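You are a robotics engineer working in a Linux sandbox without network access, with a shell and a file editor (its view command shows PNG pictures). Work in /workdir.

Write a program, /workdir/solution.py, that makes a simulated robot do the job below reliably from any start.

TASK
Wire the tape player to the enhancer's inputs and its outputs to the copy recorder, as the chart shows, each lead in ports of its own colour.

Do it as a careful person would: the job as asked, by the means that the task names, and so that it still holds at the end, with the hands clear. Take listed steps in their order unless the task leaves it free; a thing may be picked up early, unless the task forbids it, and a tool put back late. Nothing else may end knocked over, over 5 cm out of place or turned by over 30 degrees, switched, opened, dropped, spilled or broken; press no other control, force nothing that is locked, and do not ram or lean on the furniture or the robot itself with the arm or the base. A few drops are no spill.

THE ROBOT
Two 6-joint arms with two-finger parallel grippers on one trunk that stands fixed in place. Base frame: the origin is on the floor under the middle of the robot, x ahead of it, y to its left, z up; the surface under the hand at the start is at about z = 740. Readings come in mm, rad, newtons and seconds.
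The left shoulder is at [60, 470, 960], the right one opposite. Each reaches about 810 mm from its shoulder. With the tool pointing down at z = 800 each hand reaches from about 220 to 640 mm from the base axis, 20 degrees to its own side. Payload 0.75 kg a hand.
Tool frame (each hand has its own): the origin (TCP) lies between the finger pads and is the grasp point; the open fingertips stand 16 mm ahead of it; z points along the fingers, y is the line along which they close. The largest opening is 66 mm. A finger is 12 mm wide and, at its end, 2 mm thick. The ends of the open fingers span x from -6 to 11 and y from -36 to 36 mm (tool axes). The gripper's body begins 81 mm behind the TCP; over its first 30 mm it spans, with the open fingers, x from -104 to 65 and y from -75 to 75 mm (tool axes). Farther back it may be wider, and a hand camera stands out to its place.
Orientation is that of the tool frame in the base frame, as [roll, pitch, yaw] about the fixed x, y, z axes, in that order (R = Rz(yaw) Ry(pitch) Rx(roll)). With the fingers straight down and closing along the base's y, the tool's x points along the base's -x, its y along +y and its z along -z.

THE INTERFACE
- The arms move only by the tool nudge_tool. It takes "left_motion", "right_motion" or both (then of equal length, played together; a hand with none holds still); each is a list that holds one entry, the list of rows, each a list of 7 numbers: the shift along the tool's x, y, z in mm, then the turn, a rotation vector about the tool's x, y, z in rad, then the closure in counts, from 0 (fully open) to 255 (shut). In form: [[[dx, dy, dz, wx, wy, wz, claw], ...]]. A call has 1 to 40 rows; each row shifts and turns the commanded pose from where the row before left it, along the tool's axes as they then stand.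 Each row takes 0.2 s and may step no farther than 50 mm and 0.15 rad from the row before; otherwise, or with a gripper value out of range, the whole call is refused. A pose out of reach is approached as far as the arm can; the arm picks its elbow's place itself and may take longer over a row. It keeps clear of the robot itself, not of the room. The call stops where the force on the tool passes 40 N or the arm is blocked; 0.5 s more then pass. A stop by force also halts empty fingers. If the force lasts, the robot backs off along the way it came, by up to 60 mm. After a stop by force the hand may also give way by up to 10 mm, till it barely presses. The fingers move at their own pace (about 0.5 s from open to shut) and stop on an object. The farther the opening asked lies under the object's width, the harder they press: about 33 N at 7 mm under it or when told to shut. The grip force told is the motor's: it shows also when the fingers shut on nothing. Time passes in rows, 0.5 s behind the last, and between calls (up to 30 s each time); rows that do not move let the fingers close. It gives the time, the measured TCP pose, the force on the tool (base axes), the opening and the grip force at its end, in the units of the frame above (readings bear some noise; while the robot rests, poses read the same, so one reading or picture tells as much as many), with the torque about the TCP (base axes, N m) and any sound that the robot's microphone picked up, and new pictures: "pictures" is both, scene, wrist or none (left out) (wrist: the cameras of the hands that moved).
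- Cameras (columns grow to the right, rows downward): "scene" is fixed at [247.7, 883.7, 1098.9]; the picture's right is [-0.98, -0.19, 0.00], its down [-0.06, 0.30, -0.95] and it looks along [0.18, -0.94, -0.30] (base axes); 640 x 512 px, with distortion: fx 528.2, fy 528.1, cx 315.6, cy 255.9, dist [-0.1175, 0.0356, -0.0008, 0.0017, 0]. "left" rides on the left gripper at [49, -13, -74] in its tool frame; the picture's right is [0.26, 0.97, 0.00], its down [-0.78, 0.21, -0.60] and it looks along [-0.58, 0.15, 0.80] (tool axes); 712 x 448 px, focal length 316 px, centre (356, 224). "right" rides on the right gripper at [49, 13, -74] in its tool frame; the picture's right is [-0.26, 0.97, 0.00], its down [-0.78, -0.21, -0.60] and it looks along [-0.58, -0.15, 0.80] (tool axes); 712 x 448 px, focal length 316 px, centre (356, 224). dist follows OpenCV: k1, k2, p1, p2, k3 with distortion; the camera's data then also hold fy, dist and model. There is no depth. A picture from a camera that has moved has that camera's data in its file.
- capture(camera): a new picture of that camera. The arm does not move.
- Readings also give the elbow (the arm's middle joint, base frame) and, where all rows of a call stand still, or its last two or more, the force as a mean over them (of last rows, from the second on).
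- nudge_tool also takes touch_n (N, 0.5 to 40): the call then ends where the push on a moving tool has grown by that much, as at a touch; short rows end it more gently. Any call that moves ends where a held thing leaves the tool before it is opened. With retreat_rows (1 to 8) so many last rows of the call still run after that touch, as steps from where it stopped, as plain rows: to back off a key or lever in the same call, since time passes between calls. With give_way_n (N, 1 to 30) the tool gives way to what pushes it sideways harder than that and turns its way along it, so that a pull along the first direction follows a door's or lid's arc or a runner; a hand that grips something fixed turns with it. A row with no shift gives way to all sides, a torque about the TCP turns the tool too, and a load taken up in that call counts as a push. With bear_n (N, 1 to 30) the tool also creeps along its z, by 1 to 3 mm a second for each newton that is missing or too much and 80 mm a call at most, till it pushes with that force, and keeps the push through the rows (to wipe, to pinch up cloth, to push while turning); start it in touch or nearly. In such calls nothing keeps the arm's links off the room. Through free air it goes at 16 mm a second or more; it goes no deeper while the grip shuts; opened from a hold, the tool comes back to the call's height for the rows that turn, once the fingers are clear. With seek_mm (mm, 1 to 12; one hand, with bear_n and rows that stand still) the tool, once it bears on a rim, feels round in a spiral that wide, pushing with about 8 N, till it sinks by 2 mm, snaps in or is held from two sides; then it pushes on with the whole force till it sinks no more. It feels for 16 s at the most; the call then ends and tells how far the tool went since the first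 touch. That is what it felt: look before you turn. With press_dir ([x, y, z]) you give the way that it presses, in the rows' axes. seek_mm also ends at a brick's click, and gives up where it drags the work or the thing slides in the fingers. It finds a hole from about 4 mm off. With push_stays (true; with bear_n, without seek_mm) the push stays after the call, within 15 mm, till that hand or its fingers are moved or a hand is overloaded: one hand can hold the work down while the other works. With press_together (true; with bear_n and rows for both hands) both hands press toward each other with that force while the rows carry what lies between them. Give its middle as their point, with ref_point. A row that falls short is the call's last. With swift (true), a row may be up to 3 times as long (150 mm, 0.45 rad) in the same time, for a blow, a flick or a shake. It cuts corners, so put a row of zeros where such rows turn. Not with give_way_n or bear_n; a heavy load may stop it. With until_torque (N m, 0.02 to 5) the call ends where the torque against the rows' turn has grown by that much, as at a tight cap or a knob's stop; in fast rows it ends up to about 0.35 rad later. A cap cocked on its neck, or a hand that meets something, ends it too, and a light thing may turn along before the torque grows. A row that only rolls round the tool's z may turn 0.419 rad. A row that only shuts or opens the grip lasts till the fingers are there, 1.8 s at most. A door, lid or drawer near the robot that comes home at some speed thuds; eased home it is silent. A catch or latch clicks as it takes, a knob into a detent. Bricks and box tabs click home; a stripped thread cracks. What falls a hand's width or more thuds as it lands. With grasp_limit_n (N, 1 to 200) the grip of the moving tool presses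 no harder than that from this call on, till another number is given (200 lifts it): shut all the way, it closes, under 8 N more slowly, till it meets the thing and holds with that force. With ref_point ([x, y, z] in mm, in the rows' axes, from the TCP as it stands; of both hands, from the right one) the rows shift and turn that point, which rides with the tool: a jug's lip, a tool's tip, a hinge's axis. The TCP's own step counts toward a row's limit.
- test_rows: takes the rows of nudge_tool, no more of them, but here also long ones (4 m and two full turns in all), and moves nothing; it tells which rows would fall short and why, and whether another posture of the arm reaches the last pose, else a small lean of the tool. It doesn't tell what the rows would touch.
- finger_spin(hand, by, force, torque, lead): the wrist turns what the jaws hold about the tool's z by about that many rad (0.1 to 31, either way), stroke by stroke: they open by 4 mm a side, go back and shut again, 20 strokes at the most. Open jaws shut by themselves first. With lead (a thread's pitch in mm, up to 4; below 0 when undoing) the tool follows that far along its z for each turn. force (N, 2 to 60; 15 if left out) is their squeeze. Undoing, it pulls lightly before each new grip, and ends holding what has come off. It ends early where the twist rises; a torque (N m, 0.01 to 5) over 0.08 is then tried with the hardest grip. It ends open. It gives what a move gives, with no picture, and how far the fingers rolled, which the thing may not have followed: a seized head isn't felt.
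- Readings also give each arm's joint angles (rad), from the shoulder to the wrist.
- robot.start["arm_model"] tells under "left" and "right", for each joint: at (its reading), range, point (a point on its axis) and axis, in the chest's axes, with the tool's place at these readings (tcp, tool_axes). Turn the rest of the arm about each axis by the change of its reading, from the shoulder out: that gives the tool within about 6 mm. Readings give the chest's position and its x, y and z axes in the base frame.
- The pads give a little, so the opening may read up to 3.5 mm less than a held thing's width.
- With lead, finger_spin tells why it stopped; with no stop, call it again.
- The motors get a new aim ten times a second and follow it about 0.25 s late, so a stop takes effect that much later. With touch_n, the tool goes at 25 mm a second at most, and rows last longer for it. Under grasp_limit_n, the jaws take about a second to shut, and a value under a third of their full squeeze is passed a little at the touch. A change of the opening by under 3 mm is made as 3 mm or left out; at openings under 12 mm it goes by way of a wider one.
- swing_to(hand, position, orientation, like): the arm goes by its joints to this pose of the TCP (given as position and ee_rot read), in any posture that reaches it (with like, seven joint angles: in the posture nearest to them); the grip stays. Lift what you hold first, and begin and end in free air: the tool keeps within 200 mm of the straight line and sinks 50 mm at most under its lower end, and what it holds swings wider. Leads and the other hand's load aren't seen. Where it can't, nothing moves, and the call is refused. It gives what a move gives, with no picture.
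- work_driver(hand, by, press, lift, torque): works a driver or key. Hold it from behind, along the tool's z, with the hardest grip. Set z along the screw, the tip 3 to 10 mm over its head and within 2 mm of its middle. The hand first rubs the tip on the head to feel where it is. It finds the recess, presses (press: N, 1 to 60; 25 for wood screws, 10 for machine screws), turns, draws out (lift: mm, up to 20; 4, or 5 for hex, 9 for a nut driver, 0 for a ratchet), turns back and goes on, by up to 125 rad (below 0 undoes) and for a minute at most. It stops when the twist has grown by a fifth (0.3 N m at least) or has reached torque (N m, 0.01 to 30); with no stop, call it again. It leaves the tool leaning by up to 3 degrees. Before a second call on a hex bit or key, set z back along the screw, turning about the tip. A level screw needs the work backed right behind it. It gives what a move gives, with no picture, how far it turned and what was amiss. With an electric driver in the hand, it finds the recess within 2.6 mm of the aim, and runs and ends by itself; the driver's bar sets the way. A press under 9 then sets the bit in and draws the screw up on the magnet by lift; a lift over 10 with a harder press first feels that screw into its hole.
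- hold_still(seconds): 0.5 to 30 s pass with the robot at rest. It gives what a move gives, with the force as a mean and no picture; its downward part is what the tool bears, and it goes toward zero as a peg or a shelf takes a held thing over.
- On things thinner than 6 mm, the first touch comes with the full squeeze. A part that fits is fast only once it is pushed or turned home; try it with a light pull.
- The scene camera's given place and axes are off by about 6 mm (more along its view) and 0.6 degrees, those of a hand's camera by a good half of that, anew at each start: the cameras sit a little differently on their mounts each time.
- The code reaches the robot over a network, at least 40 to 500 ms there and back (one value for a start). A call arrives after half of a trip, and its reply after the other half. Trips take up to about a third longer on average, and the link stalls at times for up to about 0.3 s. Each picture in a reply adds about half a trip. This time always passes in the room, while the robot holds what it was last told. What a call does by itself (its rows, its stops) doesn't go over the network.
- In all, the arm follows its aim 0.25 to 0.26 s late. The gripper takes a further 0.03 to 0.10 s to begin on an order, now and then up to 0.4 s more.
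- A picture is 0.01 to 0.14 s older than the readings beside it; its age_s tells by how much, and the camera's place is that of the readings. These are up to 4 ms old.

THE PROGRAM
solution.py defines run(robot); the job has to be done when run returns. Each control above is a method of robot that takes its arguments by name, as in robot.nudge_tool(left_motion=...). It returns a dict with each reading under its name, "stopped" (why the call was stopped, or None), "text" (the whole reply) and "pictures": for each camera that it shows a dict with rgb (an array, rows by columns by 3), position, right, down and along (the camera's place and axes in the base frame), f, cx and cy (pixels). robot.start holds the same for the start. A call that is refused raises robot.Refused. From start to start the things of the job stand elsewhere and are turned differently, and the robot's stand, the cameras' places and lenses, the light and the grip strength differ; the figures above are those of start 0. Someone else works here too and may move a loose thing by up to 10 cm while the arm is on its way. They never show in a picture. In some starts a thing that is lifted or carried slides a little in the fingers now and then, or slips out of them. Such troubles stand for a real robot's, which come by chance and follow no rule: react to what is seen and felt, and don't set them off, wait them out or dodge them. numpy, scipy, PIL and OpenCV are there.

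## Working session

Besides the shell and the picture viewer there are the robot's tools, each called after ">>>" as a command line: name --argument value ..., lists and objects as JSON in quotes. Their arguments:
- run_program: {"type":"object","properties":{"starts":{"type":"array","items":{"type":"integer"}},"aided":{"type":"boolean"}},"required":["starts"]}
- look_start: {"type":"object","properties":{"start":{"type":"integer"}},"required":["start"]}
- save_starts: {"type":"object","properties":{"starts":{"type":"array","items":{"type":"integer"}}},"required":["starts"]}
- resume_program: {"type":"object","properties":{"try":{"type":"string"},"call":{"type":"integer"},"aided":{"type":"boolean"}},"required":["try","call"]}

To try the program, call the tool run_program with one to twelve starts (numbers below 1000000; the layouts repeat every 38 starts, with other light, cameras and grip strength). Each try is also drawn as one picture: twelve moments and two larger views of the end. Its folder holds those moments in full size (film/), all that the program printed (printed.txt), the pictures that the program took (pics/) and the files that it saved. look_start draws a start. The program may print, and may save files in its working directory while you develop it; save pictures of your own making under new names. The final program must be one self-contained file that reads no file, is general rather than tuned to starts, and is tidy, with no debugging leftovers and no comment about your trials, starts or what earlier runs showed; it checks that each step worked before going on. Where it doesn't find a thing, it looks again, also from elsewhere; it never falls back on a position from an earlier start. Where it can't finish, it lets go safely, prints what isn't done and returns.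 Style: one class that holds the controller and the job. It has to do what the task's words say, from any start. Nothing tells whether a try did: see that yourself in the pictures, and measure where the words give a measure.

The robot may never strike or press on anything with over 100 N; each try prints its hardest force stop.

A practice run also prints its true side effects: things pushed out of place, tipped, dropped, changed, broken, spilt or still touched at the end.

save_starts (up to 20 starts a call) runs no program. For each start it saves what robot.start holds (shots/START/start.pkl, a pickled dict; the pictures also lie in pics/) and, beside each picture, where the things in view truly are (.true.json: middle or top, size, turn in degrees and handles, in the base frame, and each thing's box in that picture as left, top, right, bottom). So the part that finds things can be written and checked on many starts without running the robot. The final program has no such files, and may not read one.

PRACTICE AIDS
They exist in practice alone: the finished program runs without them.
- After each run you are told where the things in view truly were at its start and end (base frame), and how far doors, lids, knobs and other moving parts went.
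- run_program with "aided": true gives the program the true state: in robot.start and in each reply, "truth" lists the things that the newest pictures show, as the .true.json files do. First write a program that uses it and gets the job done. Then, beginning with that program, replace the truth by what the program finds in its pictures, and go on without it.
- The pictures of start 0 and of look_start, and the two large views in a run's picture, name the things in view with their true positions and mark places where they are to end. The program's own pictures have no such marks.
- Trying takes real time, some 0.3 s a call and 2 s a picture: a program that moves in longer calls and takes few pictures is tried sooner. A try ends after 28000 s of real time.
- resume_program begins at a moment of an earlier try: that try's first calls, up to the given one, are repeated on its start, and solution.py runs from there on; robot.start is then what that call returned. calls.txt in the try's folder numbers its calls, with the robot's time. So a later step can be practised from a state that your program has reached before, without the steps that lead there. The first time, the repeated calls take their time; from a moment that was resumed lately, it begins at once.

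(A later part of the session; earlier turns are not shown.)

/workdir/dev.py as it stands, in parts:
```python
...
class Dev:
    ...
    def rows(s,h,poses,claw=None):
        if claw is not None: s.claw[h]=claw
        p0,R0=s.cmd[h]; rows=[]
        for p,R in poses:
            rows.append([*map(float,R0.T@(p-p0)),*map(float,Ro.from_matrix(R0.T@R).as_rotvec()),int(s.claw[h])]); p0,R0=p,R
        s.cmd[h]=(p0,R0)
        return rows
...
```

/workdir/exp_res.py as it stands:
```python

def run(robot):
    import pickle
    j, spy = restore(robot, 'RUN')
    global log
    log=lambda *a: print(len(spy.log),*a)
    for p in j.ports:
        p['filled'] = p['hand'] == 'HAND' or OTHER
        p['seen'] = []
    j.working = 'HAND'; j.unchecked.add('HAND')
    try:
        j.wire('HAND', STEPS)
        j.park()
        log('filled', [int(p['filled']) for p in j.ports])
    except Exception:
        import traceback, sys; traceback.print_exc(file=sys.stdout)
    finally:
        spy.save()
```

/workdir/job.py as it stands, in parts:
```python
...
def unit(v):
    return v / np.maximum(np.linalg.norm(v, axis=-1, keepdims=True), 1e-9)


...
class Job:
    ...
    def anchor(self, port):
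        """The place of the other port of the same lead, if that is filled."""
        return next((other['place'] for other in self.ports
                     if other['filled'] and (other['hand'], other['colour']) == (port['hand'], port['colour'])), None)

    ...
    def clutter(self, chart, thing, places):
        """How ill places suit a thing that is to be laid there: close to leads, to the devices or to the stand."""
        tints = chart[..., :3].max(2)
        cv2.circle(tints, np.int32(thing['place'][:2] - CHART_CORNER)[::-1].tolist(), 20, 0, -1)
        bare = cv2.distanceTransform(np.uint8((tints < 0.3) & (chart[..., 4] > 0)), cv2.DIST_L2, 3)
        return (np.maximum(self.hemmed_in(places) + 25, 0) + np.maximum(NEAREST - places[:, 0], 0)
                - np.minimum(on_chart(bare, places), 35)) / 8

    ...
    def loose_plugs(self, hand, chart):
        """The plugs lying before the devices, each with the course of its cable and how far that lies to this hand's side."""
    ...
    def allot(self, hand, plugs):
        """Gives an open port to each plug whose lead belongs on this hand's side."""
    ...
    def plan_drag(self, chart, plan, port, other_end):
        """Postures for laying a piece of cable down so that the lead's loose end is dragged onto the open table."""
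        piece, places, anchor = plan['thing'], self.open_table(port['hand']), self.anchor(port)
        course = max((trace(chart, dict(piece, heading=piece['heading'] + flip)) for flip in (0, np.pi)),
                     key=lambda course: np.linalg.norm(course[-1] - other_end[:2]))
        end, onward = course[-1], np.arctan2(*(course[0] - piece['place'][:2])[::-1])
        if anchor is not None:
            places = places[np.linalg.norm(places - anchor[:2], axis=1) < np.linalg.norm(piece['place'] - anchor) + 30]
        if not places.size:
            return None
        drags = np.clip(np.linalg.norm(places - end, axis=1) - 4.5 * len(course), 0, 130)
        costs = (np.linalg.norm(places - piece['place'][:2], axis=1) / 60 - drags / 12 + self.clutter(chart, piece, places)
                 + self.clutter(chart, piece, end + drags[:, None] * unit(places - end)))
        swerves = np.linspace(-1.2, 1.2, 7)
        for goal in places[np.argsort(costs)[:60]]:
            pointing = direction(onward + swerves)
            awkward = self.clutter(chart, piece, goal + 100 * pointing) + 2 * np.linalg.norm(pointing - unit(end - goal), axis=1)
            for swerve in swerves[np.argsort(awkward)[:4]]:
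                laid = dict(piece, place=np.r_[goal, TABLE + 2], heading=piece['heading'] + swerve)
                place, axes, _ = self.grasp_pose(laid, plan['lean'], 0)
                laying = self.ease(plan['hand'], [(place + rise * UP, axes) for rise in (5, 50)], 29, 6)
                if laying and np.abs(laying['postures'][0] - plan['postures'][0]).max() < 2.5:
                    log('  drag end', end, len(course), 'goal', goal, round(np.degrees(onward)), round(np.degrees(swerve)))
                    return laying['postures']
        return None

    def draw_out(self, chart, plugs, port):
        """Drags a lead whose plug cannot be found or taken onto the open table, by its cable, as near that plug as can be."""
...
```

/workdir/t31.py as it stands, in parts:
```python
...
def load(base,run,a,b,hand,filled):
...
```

View /workdir/v/a.png

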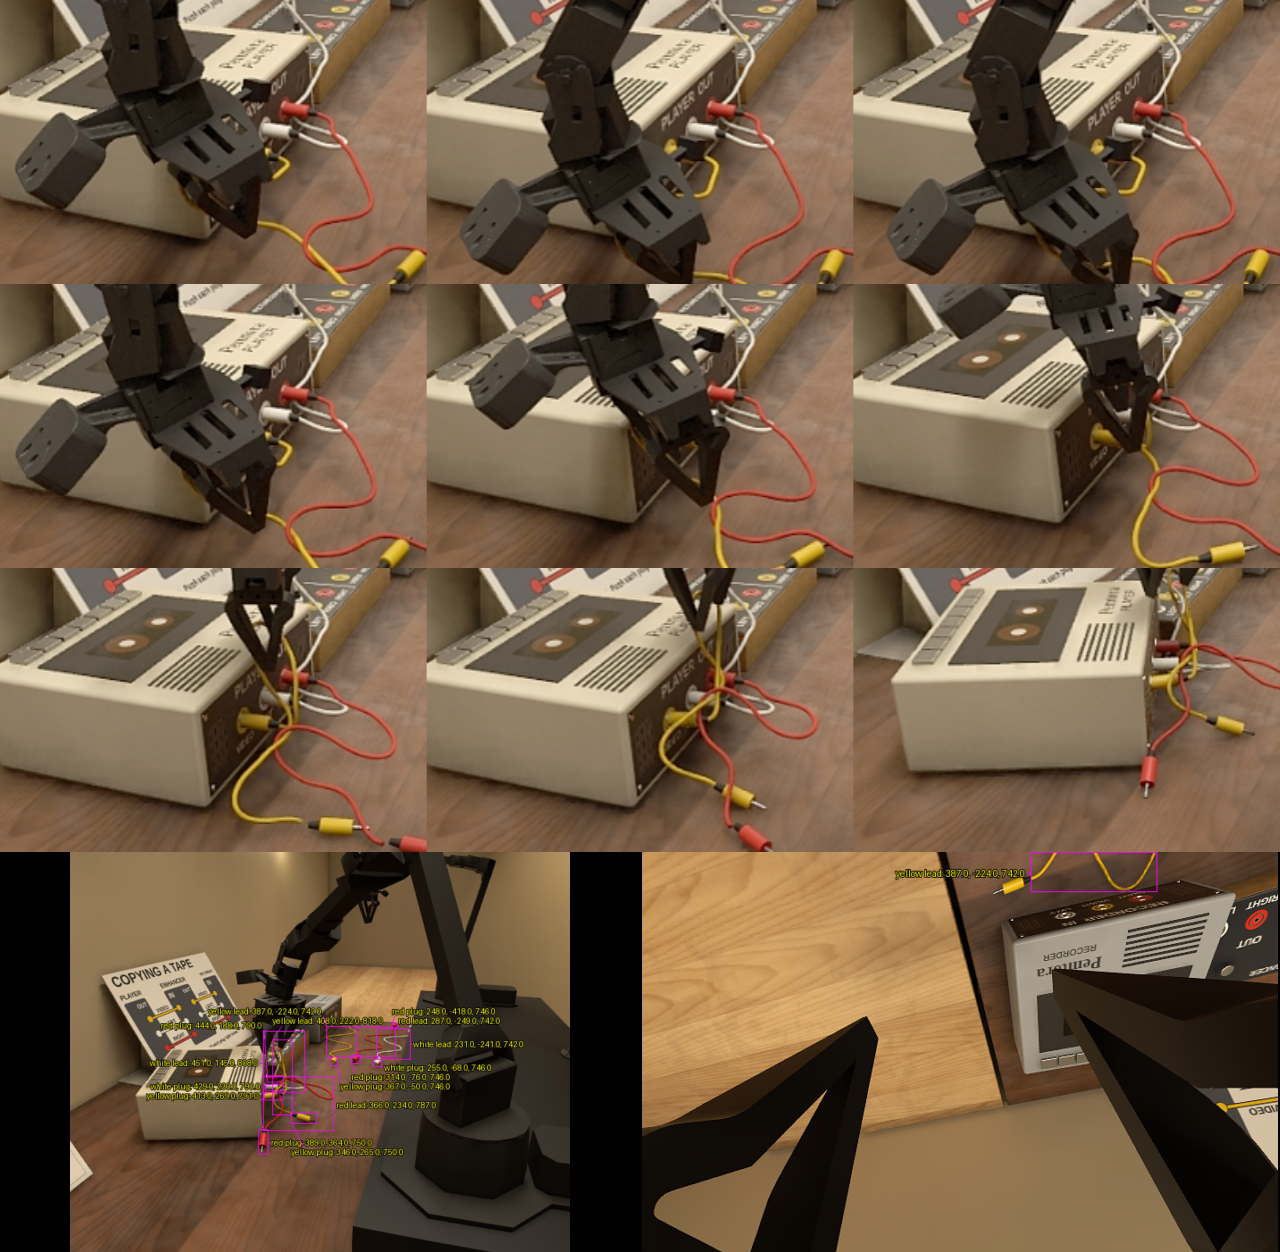

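```bash
cd /workdir && cat > ed35.py <<'E'
s=open('job.py').read()
def rep(a,b):
    global s
    assert s.count(a)==1,(s.count(a),a)
    s=s.replace(a,b)
rep("""            places = places[np.linalg.norm(places - anchor[:2], axis=1) < np.linalg.norm(piece['place'] - anchor) + 30]
""","""            stretch = np.linalg.norm(places - anchor[:2], axis=1) - np.linalg.norm((piece['place'] - anchor)[:2])
            places = places[(stretch > -15) & (stretch < 35)]
""")
rep("""            awkward = self.clutter(chart, piece, goal + 100 * pointing) + 2 * np.linalg.norm(pointing - unit(end - goal), axis=1)
""","""            awkward = self.clutter(chart, piece, goal + 100 * pointing) - 2 * pointing @ (unit(end - goal) + unit(goal - other_end[:2]))
""")
open('job.py','w').write(s)
E
python3 ed35.py && cat > t33.py <<'E'
from t31 import *
for base,run,a,b,hand,filled,colour,row in (('027_start65','042_start65',16,42,'left','111100000000','yellow',1),('027_start65','042_start65',57,83,'left','111100000000','yellow',1),('031_start118','035_start118',16,22,'left','111110000000','red',1),('031_start118','034_start118',16,42,'left','111110000000','red',1),('027_start64','038_start64',16,42,'right','111111001111','red',2),('029_start83','039_start83',16,42,'right','000000011111','yellow',2),('029_start81','036_start81',16,42,'left','110000000000','red',0)):
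    j,V=load(base,run,a,b,hand,filled)
    chart=j.chart(V[:4])
    for v in V[4:]: chart=j.chart([v],chart)
    port=next(p for p in j.rows[row] if p['colour']==colour)
    job.log=lambda *a: None
    plugs=j.allot(hand,j.loose_plugs(hand,chart))
    job.log=print; j.pick=lambda *a: None
    print(run); j.draw_out(chart,plugs,port)
E
python3 t33.py
```

```text
042_start65
draw left yellow [284. 287. 742.] 20 -15 0 60 other [450.3 351.5 790.5]
  drag end [191.9 327.3] 29 goal [355.  166.4] -160 46
042_start65
draw left yellow [280. 289. 742.] 30 -15 0 68 other [450.3 351.5 790.5]
  drag end [194.2 334.2] 34 goal [370.  151.4] -150 -46
035_start118
draw left red [230. 256. 742.] 190 15 0 78 other [446.8 259.8 790.1]
  drag end [192.8  94. ] 37 goal [370.  449.5] -170 23
034_start118
draw left red [224. 230. 742.] 180 15 0 46 other [446.8 259.8 790.1]
  drag end [192.6 217.8] 7 goal [310.   89.5] 180 46
038_start64
draw right red [ 252. -287.  742.] 0 -15 0 64 other [ 494.4 -293.8  789.7]
  drag end [ 196.1 -233.4] 16 goal [ 295. -409.] 180 -69
039_start83
draw right yellow [ 407. -177.  742.] 20 0 0 66 other [ 495.2 -346.3  789.7]
  drag end [ 483.6 -181.5] 16 goal [ 295.  -281.3] 20 69
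036_start81
draw left red [223. 304. 742.] 160 15 0 84 other [259.8  52.6 746.5]
  drag end [202.3 400.3] 22 goal [295.  169.5] 160 69
```

```bash
cd /workdir && ls && wc -l job.py && awk 'length>126 {print FILENAME": "FNR": "length}' job.py
```

```text
__pycache__
c1.py
calib.py
cov.py
cov2.py
dev.py
drag.py
e1.py
e_pinch.py
e_shake.py
ed26.py
ed27.py
ed28.py
ed29.py
ed30.py
ed31.py
ed32.py
ed33.py
ed34.py
ed35.py
exp.py
exp_res.py
f0.txt
f4.txt
fake.py
fin.py
fit.py
harness.py
hole.py
idk.py
ih.py
ih2.py
ins.py
job.py
kin.py
lint.py
mkres.sh
mom.py
mont.py
o.sh
old
p.sh
pics
ports.py
ps.py
ps2.py
ps3.py
ps4.py
pt.py
q.sh
rect.py
rep.py
runs
shots
show.py
sm.sh
solution.py
springs.pkl
start0
t.py
t10.py
t11.py
t12.py
t13.py
t14.py
t15.py
t16.py
t17.py
t18.py
t19.py
t2.py
t20.py
t21.py
t3.py
t30.py
t31.py
t32.py
t33.py
t4.py
t5.py
t6.py
t7.py
t8.py
t9.py
v
vis.py
vp.py
vw.py
1398 job.py
job.py: 901: 170
job.py: 926: 200
job.py: 938: 162
job.py: 1123: 139
job.py: 1127: 244
job.py: 1168: 149
job.py: 1187: 199
job.py: 1279: 224
job.py: 1307: 136
job.py: 1333: 179
job.py: 1373: 153
```

```bash
cd /workdir && cat fin.py && cat lint.py && cat mkres.sh
```

```text
import re
s=open('job.py').read()
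def rep(a,b):
    global s
    assert s.count(a)==1,(s.count(a),a)
    s=s.replace(a,b)
s=s[:s.index('def log(*a):')]+'def run(robot):\n    Job(robot).run()\n'
rep("        if extra(reply) not in ([], ['taken'], ['heard: snap']):\n","")
rep("        if blocks:\n","")
s=''.join(l for l in s.splitlines(True) if not l.lstrip().startswith('log('))
rep("            trail = [reached()]\n","")
rep("                trail.append(round(reached()[2], 1))\n","")
rep("        self.fit = misfit(x)[:3 * len(seen)].reshape(-1, 3)\n","")
rep(", direct=False, skew=skew)",", direct=False)")
rep(", spot=spot, heading=heading, plan=plan))",", spot=spot))")
open('solution.py','w').write(s)
import ast,sys,re,builtins
src=open('solution.py').read(); t=ast.parse(src)
top={n.name for n in t.body if isinstance(n,(ast.FunctionDef,ast.ClassDef))}
for n in t.body:
    if isinstance(n,ast.Assign):
        top|={x.id for x in ast.walk(n) if isinstance(x,ast.Name) and isinstance(x.ctx,ast.Store)}
    if isinstance(n,(ast.Import,ast.ImportFrom)):
        top|={(a.asname or a.name) for a in n.names}
loads=[x.id for x in ast.walk(t) if isinstance(x,ast.Name) and isinstance(x.ctx,ast.Load)]
print('unused top',[n for n in top if n not in loads])
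fs=[n for n in t.body if isinstance(n,ast.FunctionDef)]+[m for n in t.body if isinstance(n,ast.ClassDef) for m in n.body if isinstance(m,ast.FunctionDef)]
attrs=[x.attr for x in ast.walk(t) if isinstance(x,ast.Attribute) and isinstance(x.ctx,ast.Load)]
for f in fs:
    st={x.id for x in ast.walk(f) if isinstance(x,ast.Name) and isinstance(x.ctx,ast.Store)}|{x.arg for x in ast.walk(f) if isinstance(x,ast.arg)}|{x.name for x in ast.walk(f) if isinstance(x,ast.FunctionDef) and x is not f}
    ld={x.id for x in ast.walk(f) if isinstance(x,ast.Name) and isinstance(x.ctx,ast.Load)}
    if st-ld-{'_'}: print(f.name,'unused',st-ld-{'_'})
    if st&top: print(f.name,'shadows',st&top)
    und=ld-st-top-set(dir(builtins))
    if und: print(f.name,'UNDEFINED',und)
    if f.name not in loads and f.name not in attrs: print('never called',f.name)
    if not ast.get_docstring(f): print('  nodoc',f.name,end=';')
print()
for k in sorted(set(re.findall(r'[(, ](\w+)=',src))):
    if f"'{k}'" not in src: print('key/kw',k,end='; ')
#!/bin/bash
cat job.py harness.py > solution.py
sed "s/RUN/$1/; s/'HAND'/'$2'/g; s/OTHER/$3/; s/STEPS/$4/" exp_res.py >> solution.py
python3 -m py_compile solution.py && echo ok
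```

```bash
cd /workdir && sed -n 1,480p job.py
```

```text
"""Wires the tape player to the enhancer's inputs and the enhancer's outputs to the copy recorder."""
from functools import lru_cache
from itertools import islice, product

import cv2
import numpy as np
from scipy.spatial.transform import Rotation

HANDS = {'left': 1, 'right': -1}
COLOURS = ('red', 'yellow', 'white')
GLARE = np.array([0, 0.2, 0.4])
ROWS = ('the player', "the enhancer's inputs", "the enhancer's outputs", 'the recorder')
UP = np.array([0., 0., 1.])

UPPER_ARM, FOREARM, HAND_LENGTH, UPPER_ARM_BEND = 305.9, 300.0, 199.7, 0.1958
SHOULDER = np.array([60., 470., 960.])
JOINTS = [0, 1, 3, 4, 5, 6]
FLANGE = np.array([[0., 0., 1.], [0., 1., 0.], [-1., 0., 0.]])
ELBOW = (0.4, 2.75)
PARKED = np.array([0.0, -0.2, 1.7, 0.0, 1.6, 0.0])

TABLE = 740.0
PORT_HEIGHT = 790.0
DISC = 24.5
TIP = 26.0
OVERVIEWS = (((150, 380, -12, 30), (280, 300, -15, 28), (40, 320, -25, 22)),
             ((380, 330, 0, 25), (200, 280, 15, 28), (-20, 340, -45, 20), (100, 300, -10, 10)))
SWEEP = ((110, -30, 330, -45, 10), (250, -30, 330, -110, 0), (250, 330, 370, -90, -30), (110, 400, 370, -90, -30))
SKEWS = (0, -10, 10, -20, 20)
PITCH = 45.0
STIFFNESS = 1000 * np.array([70, 250, 240, 50, 70, 10.4])
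OPEN, AJAR, SHUT = 0, 145, 255
BACKLASH = np.radians([0.9, 2.6, 1.9, 1.2, 1.0, 1.2])
LYING = 746.5
CABLE = 400
NEAREST = 280
CHART_CORNER, CHART_SIZE = np.array([120, -700]), (600, 1400)
ERROR_SPREAD = np.r_[np.radians([2.0] * 6), [2.5] * 3, np.radians([0.4] * 3)]


def unit(v):
    return v / np.maximum(np.linalg.norm(v, axis=-1, keepdims=True), 1e-9)


def turn(axis, angle):
    """Rotation matrices about a coordinate axis."""
    angle = np.asarray(angle, float)
    m = np.zeros(angle.shape + (3, 3))
    j, k = (axis + 1) % 3, (axis + 2) % 3
    m[..., axis, axis] = 1
    m[..., j, j] = m[..., k, k] = np.cos(angle)
    m[..., k, j] = np.sin(angle)
    m[..., j, k] = -np.sin(angle)
    return m


def spin(vector):
    return Rotation.from_rotvec(vector).as_matrix()


def basis(z):
    """Axes whose third is z."""
    x = unit(np.cross([0., 1., 0.], z))
    return np.array([x, np.cross(z, x), z]).T


def box(origin, axes, low, high):
    """A box as its middle, its axes and its half sizes."""
    return origin + axes @ np.add(low, high) / 2, axes, np.subtract(high, low) / 2


def row_frame(row):
    """The middle of a row of ports, and axes that point into its device, to the left and up."""
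    across = unit((row[0]['place'] - row[-1]['place']) * [1, 1, 0])
    return (row[0]['place'] + row[-1]['place']) / 2, np.array([np.cross(across, UP), across, UP]).T


def attitude(heading, lean, roll=0.0):
    """Tool axes with the fingers down, leaning toward a heading and rolled about it (degrees)."""
    heading, lean, roll = np.radians([heading, lean, roll])
    return turn(2, heading) @ turn(0, roll) @ turn(1, -lean) @ np.diag([-1., 1., -1.])


def forward(hand, q):
    """Place and axes of the tool at the joint angles q."""
    side, q = HANDS[hand], np.asarray(q)
    pitch = q[..., 1] + q[..., 2] - np.pi / 2
    out = UPPER_ARM * np.sin(q[..., 1] + UPPER_ARM_BEND) + FOREARM * np.cos(pitch)
    up = UPPER_ARM * np.cos(q[..., 1] + UPPER_ARM_BEND) - FOREARM * np.sin(pitch)
    axes = (turn(2, -side * q[..., 0]) @ turn(1, pitch) @ turn(0, -side * q[..., 3])
            @ turn(1, q[..., 4]) @ turn(0, -side * q[..., 5]) @ FLANGE)
    wrist = np.stack([out * np.cos(q[..., 0]), -side * out * np.sin(q[..., 0]), up], -1)
    return SHOULDER * [1, side, 1] + wrist + HAND_LENGTH * axes[..., 2], axes


def inverse(hand, place, axes):
    """Joint angles for a pose of the tool, elbow up and wrist bent down; None if out of reach."""
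    side = HANDS[hand]
    wrist = place - HAND_LENGTH * axes[:, 2] - SHOULDER * [1, side, 1]
    span = np.linalg.norm(wrist)
    if not 150 < span < UPPER_ARM + FOREARM - 4:
        return None
    azimuth = np.arctan2(wrist[1], wrist[0])
    rise = np.arcsin(wrist[2] / span)
    shoulder = np.pi / 2 - rise - UPPER_ARM_BEND - np.arccos(
        (UPPER_ARM ** 2 + span ** 2 - FOREARM ** 2) / (2 * UPPER_ARM * span))
    pitch = np.arccos((FOREARM ** 2 + span ** 2 - UPPER_ARM ** 2) / (2 * FOREARM * span)) - rise
    m = (turn(2, azimuth) @ turn(1, pitch)).T @ axes @ FLANGE.T
    return np.array([-side * azimuth, shoulder, pitch + np.pi / 2 - shoulder,
                     -side * np.arctan2(m[1, 0], -m[2, 0]), np.arccos(np.clip(m[0, 0], -1, 1)),
                     -side * np.arctan2(m[0, 1], m[0, 2])])


def finger_corners(side, opening):
    """Corners of one finger in the tool frame, at its end, its shoulder and its root."""
    return np.array([[(x, side * (opening / 2 + y), z) for x, y in ((low, 0), (high, 0), (high, thick), (low, thick))]
                     for low, high, thick, z in ((-3, 10, 2, 16), (-25, 30, 27, -45), (-20, 22, 27, -72))], float)


@lru_cache
def hand_shape(side, opening):
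    """Points on the sides of the fingers, their rail, the cameras and the wrist, in the tool frame."""
    def block(xs, ys, zs):
        return [[(xs[i], ys[j], z) for i, j in ((0, 0), (1, 0), (1, 1), (0, 1))] for z in zs]

    def spread(a, b):
        return np.linspace(a, b, 2 + int(np.abs(b - a).max() / 14))

    parts = [finger_corners(1, opening), finger_corners(-1, opening), block((-20, 20), (-76, 76), (-75, -97)),
             block((40, 66), (-13 * side - 12, -13 * side + 12), (-70, -96)),
             block((-115, -40), (-24, 24), (-95, -135)), block((-35, 30), (-30, 30), (-97, -225))]
    rings = [ring for part in map(np.array, parts) for a, b in zip(part, part[1:]) for ring in spread(a, b)]
    return np.vstack([spread(a, b)[:-1] for ring in rings for a, b in zip(ring, np.roll(ring, 1, 0))])


def best_of(plans):
    return max(plans, key=lambda plan: plan['rating'], default=None)


def sample(image, pixels):
    """The image's values at fractional pixels."""
    grid = np.asarray(pixels, np.float32).reshape(-1, pixels.shape[-2], 2)
    values = cv2.remap(image, grid, None, cv2.INTER_LINEAR, borderMode=cv2.BORDER_REPLICATE)
    return values.reshape(pixels.shape[:-1] + image.shape[2:])


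def find_discs(rgb, focal, centre):
    """The ports' coloured discs in a picture, as (colour, middle over the focal length, distance)."""
    image = rgb.astype(np.float32)
    red = cv2.GaussianBlur(image[..., 0], (0, 0), 0.6)
    angles = np.linspace(0, 2 * np.pi, 40, endpoint=False)
    circle = np.c_[np.cos(angles), np.sin(angles)]
    discs = []
    for level in (45, 60, 80, 105, 135, 170, 210):
        contours, tree = cv2.findContours((red > level).astype(np.uint8), cv2.RETR_CCOMP, cv2.CHAIN_APPROX_NONE)
        for contour, node in zip(contours, tree[0] if contours else []):
            if node[3] >= 0 or not 24 < len(contour) < 420:
                continue
            middle, size, tilt = cv2.fitEllipse(contour)
            middle, size = np.array(middle), np.array(size)
            if not (size.min() > max(6, 0.33 * size.max()) and 11 < size.max() < 130):
                continue
            shape = turn(2, np.radians(tilt))[:2, :2] * (size / 2 + 0.5)
            radii = np.linalg.norm((contour[:, 0] - middle) @ np.linalg.inv(shape).T, axis=1)
            if radii.std() * np.sqrt(size.prod()) / 2 > 0.45 + 0.006 * size.max():
                continue
            if any(np.linalg.norm(other[1] * focal + centre - middle) < size.min() / 2 for other in discs):
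                continue
            rim = circle @ shape.T
            hole, inner, outer, panel = (sample(image, middle + np.multiply.outer(k, rim)).reshape(-1, 3)
                                         for k in ([0, 0.08, 0.16], [0.44], [0.84], [1.3]))
            r, g, b = np.median(np.vstack([inner, outer]), 0)
            if (r < 1.5 * np.percentile(panel[:, 0], 75) or np.percentile(inner[:, 0], 25) < 0.55 * r
                    or hole[:, 0].min() > 0.85 * r):
                continue
            steps = np.linspace(0.8, 1.25, 19)
            fall = np.clip(-np.diff(sample(red, middle + steps[:, None] * rim[:, None])), 0, None) ** 2 + 1e-6
            edge = fall @ (steps[1:] + steps[:-1]) / 2 / fall.sum(1)
            outline = middle + edge[:, None] * rim - centre
            middle = np.array(cv2.fitEllipse(outline.astype(np.float32))[0]) / focal
            rays = unit(np.c_[outline, np.full(len(outline), focal)]) @ basis(unit(np.r_[middle, 1]))
            width = max(cv2.fitEllipse((1000 * rays[:, :2] / rays[:, 2:]).astype(np.float32))[1]) / 1000
            colour = 'red' if g < 0.45 * r else 'yellow' if b < 0.45 * g else 'white'
            discs.append((colour, middle, DISC / width))
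    return discs


def ramp(x, low, high):
    return np.clip((x - low) / (high - low), 0, 1)


def direction(heading):
    return np.stack([np.cos(heading), np.sin(heading)], -1)


def on_chart(chart, places):
    """The chart's values at places on the table."""
    return sample(chart, (places[..., :2] - CHART_CORNER)[..., ::-1])


def patch(along, across):
    return np.array([(a, b) for a in along for b in across], float)


def around(chart, thing, part):
    """The chart's values on a patch that is laid out along and across a plug or a piece of cable."""
    return on_chart(chart, thing['place'][:2] + part @ turn(2, -thing['heading'])[:2, :2])


def crowding(chart, thing, margin=0):
    """How much of the room that the fingers need about a plug or a piece of cable is taken by other leads."""
    number, own = COLOURS.index(thing['colour']), 5 if thing['behind'] else 10 + margin
    part = patch(range(-8 - 2 * margin, 9), range(-15 - margin, 16 + margin))
    tints = ramp(around(chart, thing, part)[:, :3], 0.4, 0.8)
    tints[np.abs(part[:, 1]) < own, number] = 0
    return tints.max(1).mean()


def find_plugs(chart, least=1.02):
    """Plugs lying on the table: a coloured body with a dark boot and a cable at its back."""
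    parts = (patch(range(-11, 12, 2), (-4, -2, 0, 2, 4)), patch(range(-12, 13, 3), (-11, -9, 9, 11)),
             patch((16, 18, 20), (-5, -4, 4, 5)), patch((-16, -18, -20), (-6, -5, 5, 6)),
             patch((-17, -19, -21), (-1, 1)), patch((-27, -30, -33), (-3, -1.5, 0, 1.5, 3)))

    def match(number, poses):
        ahead, aside = direction(poses[:, 2:]), direction(poses[:, 2:] + np.pi / 2)
        body, flanks, front, back, boot, cable = (
            on_chart(chart, poses[:, None, :2] + part[:, :1] * ahead + part[:, 1:] * aside) for part in parts)
        filled = np.minimum(1, body[..., number] + 0.7 * (body[..., :3].sum(2) - body[..., number])).mean(1)
        shape = filled - 0.7 * flanks[..., number].mean(1) - 0.25 * (front + back)[..., number].mean(1)
        rear = 0.6 * (boot[..., 3] - boot[..., number]).mean(1) + 0.4 * cable[..., number].reshape(-1, 3, 5).max(2).mean(1)
        return shape + 0.3 * rear, shape

    plugs = []
    for number, colour in enumerate(COLOURS):
        bulk = cv2.GaussianBlur(chart[..., number], (0, 0), 4)
        for peak in np.argwhere((bulk > 0.5) & (bulk == cv2.dilate(bulk, np.ones((9, 9), np.uint8)))):
            pose = np.r_[peak + CHART_CORNER, 0]
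            for shifts, turns in ((np.arange(-8, 9, 2), np.arange(0, 360, 15)),
                                  (np.arange(-2, 2.1, 0.5), np.arange(-12, 13, 2))):
                poses = pose + np.stack(np.meshgrid(shifts, shifts, np.radians(turns)), -1).reshape(-1, 3)
                score, shape = match(number, poses)
                best = score.argmax()
                pose = poses[best]
            if shape[best] > least - 0.25 and score[best] > least:
                near = np.exp((score - score[best]) / 0.01)
                pose = near @ poses / near.sum()
                plugs.append(dict(colour=colour, place=np.r_[pose[:2], LYING], heading=pose[2], behind=0, score=score[best]))
    plugs.sort(key=lambda plug: -plug['score'])
    return [plug for i, plug in enumerate(plugs)
            if all(np.linalg.norm(plug['place'] - better['place']) > 11 for better in plugs[:i])]


def trace(chart, thing):
    """The course of the cable behind a plug or a piece of it, as far as it can be seen, in steps of five millimetres."""
    number = COLOURS.index(thing['colour'])
    own = cv2.GaussianBlur(chart[..., number], (0, 0), 1.0)
    hidden = np.maximum(chart[..., :3].sum(2) - chart[..., number], 1 - chart[..., 4])
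    gain = np.maximum(1.5 * ramp(own, 0.05, 0.7) - 0.8, 0.6 * np.minimum(hidden, 1) - 0.8).astype(np.float32)
    bends = np.radians([-27, -16, -7, 0, 7, 16, 27])
    headings, scores = np.array([thing['heading'] + np.pi]), np.zeros(1)
    paths = (thing['place'][:2] + (5 if thing['behind'] else 23) * direction(headings))[:, None]
    best = 0, paths[0]
    for _ in range(CABLE // 5):
        headings = (headings[:, None] + bends).ravel()
        paths = np.repeat(paths, len(bends), 0)
        ends = paths[:, -1] + 5 * direction(headings)
        scores = (scores[:, None] - 2 * bends ** 2).ravel() + on_chart(gain, ends)
        scores -= 2 * (np.linalg.norm(paths[:, :-2] - ends[:, None], axis=2) < 5).any(1)
        order = np.argsort(-scores)
        cells = np.c_[ends // 2, headings % (2 * np.pi) // 0.2][order]
        keep = order[np.sort(np.unique(cells, axis=0, return_index=True)[1])[:120]]
        headings, scores, paths = headings[keep], scores[keep], np.concatenate([paths[keep], ends[keep, None]], 1)
        if scores[0] > best[0]:
            best = scores[0], paths[0]
        elif scores[0] < best[0] - 5:
            break
    return best[1]


def find_pieces(chart, colour):
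    """Straight pieces of cable of one colour, each taken both ways."""
    tint = cv2.GaussianBlur(chart[..., COLOURS.index(colour)], (0, 0), 1.0)
    cells = np.argwhere(tint > 0.5)
    cells = cells[np.argsort(-tint[tuple(cells.T)])]
    headings, pieces = np.radians(np.arange(0, 180, 10)), []
    for place in cells[np.unique(cells // 15, axis=0, return_index=True)[1]] + CHART_CORNER:
        filled = on_chart(tint, place + direction(headings)[:, None] * np.arange(-14, 15, 2)[:, None]).mean(1)
        if filled.max() > 0.55:
            pieces += [dict(colour=colour, place=np.r_[place, TABLE + 2], heading=heading, behind=CABLE)
                       for heading in headings[filled.argmax()] + np.array([0, np.pi])]
    return pieces


def tail(plug, length):
    """Points every millimetre along a plug and so much of its cable."""
    body = plug['place'][:2] + np.outer(np.arange(12, -19, -5), direction(plug['heading']))
    course = np.vstack([body, plug['cable'][:length // 5]])
    return np.linspace(course[:-1], course[1:], 5, endpoint=False, axis=1).reshape(-1, 2)


def lies_on(chart, upper, lower):
    """Whether a plug or its cable lies on another lead near that one's plug, or close enough to hinder the fingers."""
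    if upper['colour'] == lower['colour']:
        return False
    under = tail(lower, 230)
    gaps = np.linalg.norm(under[:, None] - tail(upper, 100), axis=2)
    if gaps.min() > 2:
        return gaps[:23].min() < 12 or gaps[:, :23].min() < 8
    tints = on_chart(chart, under[gaps.min(1) < gaps.min() + 1.5])[:, :3].mean(0) - GLARE
    return tints[COLOURS.index(upper['colour'])] > tints[COLOURS.index(lower['colour'])]


def plug_outline(middles, axes):
    """Pieces of a plug's outline as a camera sees them: their middles, their normals away from the colour, their lengths."""
    toward = np.sum(middles * axes, 1, keepdims=True) * axes - middles
    graze = np.arccos(np.minimum(6.5 / np.linalg.norm(toward, axis=1, keepdims=True), 1))
    toward = unit(toward)
    aside = np.cross(axes, toward)
    places, steps = [], []
    for count, along, radius, angle in (
            (8, (-13, 12), (6.5, 6.5), (graze, graze)), (8, (12, -13), (6.5, 6.5), (-graze, -graze)),
            (10, (13, 13), (6.4, 6.4), (graze, -graze)), (5, (-13.6, -13.6), (6.4, 6.4), (2.5, graze)),
            (5, (-13.6, -13.6), (6.4, 6.4), (-graze, -2.5)), (10, (-14, -14), (3.95, 3.95), (-1.7, 1.7)),
            (2, (-14, -18), (3.95, 3.55), (1.7, 1.7)), (2, (-18, -14), (3.55, 3.95), (-1.7, -1.7)),
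            (5, (-24.6, -24.6), (1.9, 1.9), (1.5, -1.5))):
        part = np.linspace(0, 1, count + 1)
        along, radius, angle = ((first + part * (last - first))[..., None] for first, last in (along, radius, angle))
        points = (middles[:, None] + along * axes[:, None]
                  + radius * (np.cos(angle) * toward[:, None] + np.sin(angle) * aside[:, None]))
        points = points[..., :2] / points[..., 2:]
        places.append((points[:, 1:] + points[:, :-1]) / 2)
        steps.append(np.diff(points, axis=1))
    steps = np.hstack(steps)
    return np.hstack(places), unit(steps[..., ::-1] * [-1, 1]), np.linalg.norm(steps, axis=2)


def fit_plug(view, colour, middle, axis, moves, tilts):
    """Fits a plug's outline to a picture, shifting and tilting a guess by multiples of the given vectors."""
    r, g, b = np.moveaxis(view['rgb'].astype(np.float32), 2, 0)
    tint = np.maximum({'red': r - 1.45 * g, 'yellow': g - 1.5 * b, 'white': b}[colour], 0)
    layers = np.dstack([r, g, b, tint])
    random = np.random.default_rng(0)
    mean, spread = np.zeros(len(moves) + len(tilts)), np.eye(len(moves) + len(tilts))
    for width in (3, 2.5, 2, 2, 1.5, 1.5, 1, 1, 1, 1):
        image = cv2.GaussianBlur(layers, (0, 0), 0.6 * width)
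        x = random.multivariate_normal(mean, spread, 4000 if width > 2 else 800)
        outline, normals, lengths = plug_outline(middle + x[:, :len(moves)] @ moves, unit(axis + x[:, len(moves):] @ tilts))
        pixels = outline * view['focal'] + view['centre']
        step = sample(image, pixels - width * normals) - sample(image, pixels + width * normals)
        edges = sum(rise / (np.abs(rise) + 20) for rise in (step[..., 3], np.linalg.norm(step[..., :3], axis=2) / 1.5))
        contrast = (edges * lengths).sum(1) / (lengths.sum(1) + 0.3)
        best = np.argsort(0.004 * (x ** 2).sum(1) - contrast)[:60]
        mean, spread = x[best].mean(0), 1.8 * np.cov(x[best].T)
    return middle + mean[:len(moves)] @ moves, unit(axis + mean[len(moves):] @ tilts), contrast[best].mean()


class Job:
    """Controls the arms, finds the ports and the leads, and plugs each lead in."""

    def __init__(self, robot):
        self.robot = robot
        self.state = robot.start
        self.aim = {hand: None for hand in HANDS}
        self.claw = {hand: 0 for hand in HANDS}
        self.error = {hand: np.zeros(12) for hand in HANDS}
        self.limits, self.given_mount, self.views = {}, {}, []
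        self.rows, self.ports, self.laid, self.missed = [], [], [], []
        self.unchecked, self.working, self.source, self.snapped = set(), None, None, False
        for hand in HANDS:
            self.limits[hand] = np.array(robot.start['arm_model'][hand]['range'])[JOINTS]
            picture = robot.start['pictures'][hand]
            axes = Rotation.from_euler('xyz', robot.start[hand + '_ee_rot']).as_matrix()
            self.given_mount[hand] = (axes.T @ (np.array(picture['position']) - robot.start[hand + '_position']),
                                      axes.T @ np.array([picture['right'], picture['down'], picture['along']]).T)
            self.keep(hand, picture)

    def order(self, control, **arguments):
        """Gives the robot an order and listens for a plug snapping into its port or coming out of it."""
        reply = getattr(self.robot, control)(**arguments)
        if extra(reply) not in ([], ['taken'], ['heard: snap']):
            log('    !', extra(reply))
        self.snapped |= 'snap' in str(reply.get('heard'))
        if 'pop' in str(reply.get('heard')):
            self.unchecked.update(HANDS)
        return reply

    def reading(self, hand):
        return np.array(self.state[hand + '_joint angles'])[JOINTS]

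    def joints(self, hand):
        """The joint angles as read, corrected by the calibration."""
        return self.reading(hand) + self.error[hand][:6]

    def mount(self, hand, error=None):
        """The calibrated place and axes of a hand's camera in the tool frame."""
        error = self.error[hand] if error is None else error
        place, axes = self.given_mount[hand]
        return place + error[6:9], spin(error[9:]) @ axes

    def keep(self, hand, picture):
        centre = np.array([picture['cx'], picture['cy']])
        view = dict(hand=hand, reading=self.reading(hand), opening=self.state[hand + '_grip_width'],
                    rgb=picture['rgb'], focal=picture['f'], centre=centre,
                    discs=find_discs(picture['rgb'], picture['f'], centre))
        self.views.append(view)
        return view

    def look(self, hand):
        return self.keep(hand, self.order('capture', camera=hand)['pictures'][hand])

    def camera(self, view):
        """The place and axes from which a picture was taken."""
        hand = view['hand']
        place, axes = forward(hand, view['reading'] + self.error[hand][:6])
        offset, turned = self.mount(hand)
        return place + axes @ offset, axes @ turned

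    def solve(self, hand, place, axes):
        """Joint angles for a pose, unless they are out of range, the arm is folded or its wrist is straight or flipped."""
        q = inverse(hand, place, axes)
        if q is None or q[2] > ELBOW[1] or abs(q[3]) > 2.3 or q[4] < 0.3:
            return None
        low, high = self.limits[hand].T
        reading = q - self.error[hand][:6]
        return q if np.all((reading > low + 0.05) & (reading < high - 0.05)) else None

    def devices(self):
        """The ports of the player, the enhancer and the recorder."""
        return [self.rows[0], self.rows[1] + self.rows[2], self.rows[3]] if self.rows else []

    def obstacles(self):
        """Boxes about the stand, the devices, the chart and the seated plugs."""
        boxes = [box(np.zeros(3), np.eye(3), (-190, -900, 640), (190, 900, 843))]
        for row in self.devices():
            if len(row) == 3:
                spans = ((0, -119, -90), (255, 119, 44)), ((150, -119, -90), (255, 119, 56))
            else:
                spans = (((-36, -151, -90), (90, 151, 0)), ((42, -125, -90), (80, 125, 18)),
                         ((130, -220, -90), (260, 220, 220)))
            boxes += [box(*row_frame(row), *span) for span in spans]
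        return boxes + [box(port['place'], basis(-port['axis']), (-7, -7, 0), (7, 7, 45))
                        for port in self.ports if port['filled']]

    def loops(self):
        """Boxes about the room in which the cables of the seated plugs hang."""
        boxes = []
        for row in self.rows:
            for port in row:
                if port['filled']:
                    outward = 30 * HANDS[port['hand']]
                    above, before = ((-35, outward - 50, 0), (25, outward + 50, 95)), ((-90, -30, -50), (0, 30, 5))
                    boxes.append(box(port['place'], row_frame(row)[1], *(above if port['axis'][2] else before)))
        return boxes

    def clearance(self, hand, q, opening, boxes, held=None):
        """How far the hand, and a plug in it, stays from the boxes and the table at each posture."""
        place, axes = forward(hand, np.atleast_2d(q))
        shape = hand_shape(HANDS[hand], round(opening))
        if held is not None:
            shape = np.vstack([shape, held['middle'] + np.outer([-20, 0, 13, TIP], held['axis'])])
        points = place[:, None] + shape @ axes.transpose(0, 2, 1)
        room = (points[..., 2] - TABLE + 30 * (shape[:, 2] > -10)).min(1)
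        for middle, box_axes, half in boxes:
            beyond = np.abs((points - middle) @ box_axes) - half
            room = np.minimum(room, (np.linalg.norm(np.maximum(beyond, 0), axis=2) + np.minimum(beyond.max(2), 0)).min(1))
        return room

    def droop(self, hand, q):
        """How far each joint rests off its aim under gravity, and the half width of its friction band."""
        place, axes = forward(hand, q)
        reach = np.linalg.norm((place - 110 * axes[:, 2] - SHOULDER * [1, HANDS[hand], 1])[:2]) / 500
        return (np.radians([0, 1.4 * reach - 0.25, 0.55, 0, 0, 0]),
                np.radians([0.3, 0.07 + 0.75 * reach, 0.57, 0.23, 0.23, 0.39]))

    def aim_for(self, hand, q, sense=0):
        """The aim that brings the joints to rest at q when they come there turning in the given senses."""
        sag, friction = self.droop(hand, q)
        return q - self.error[hand][:6] - sag + friction * sense
```

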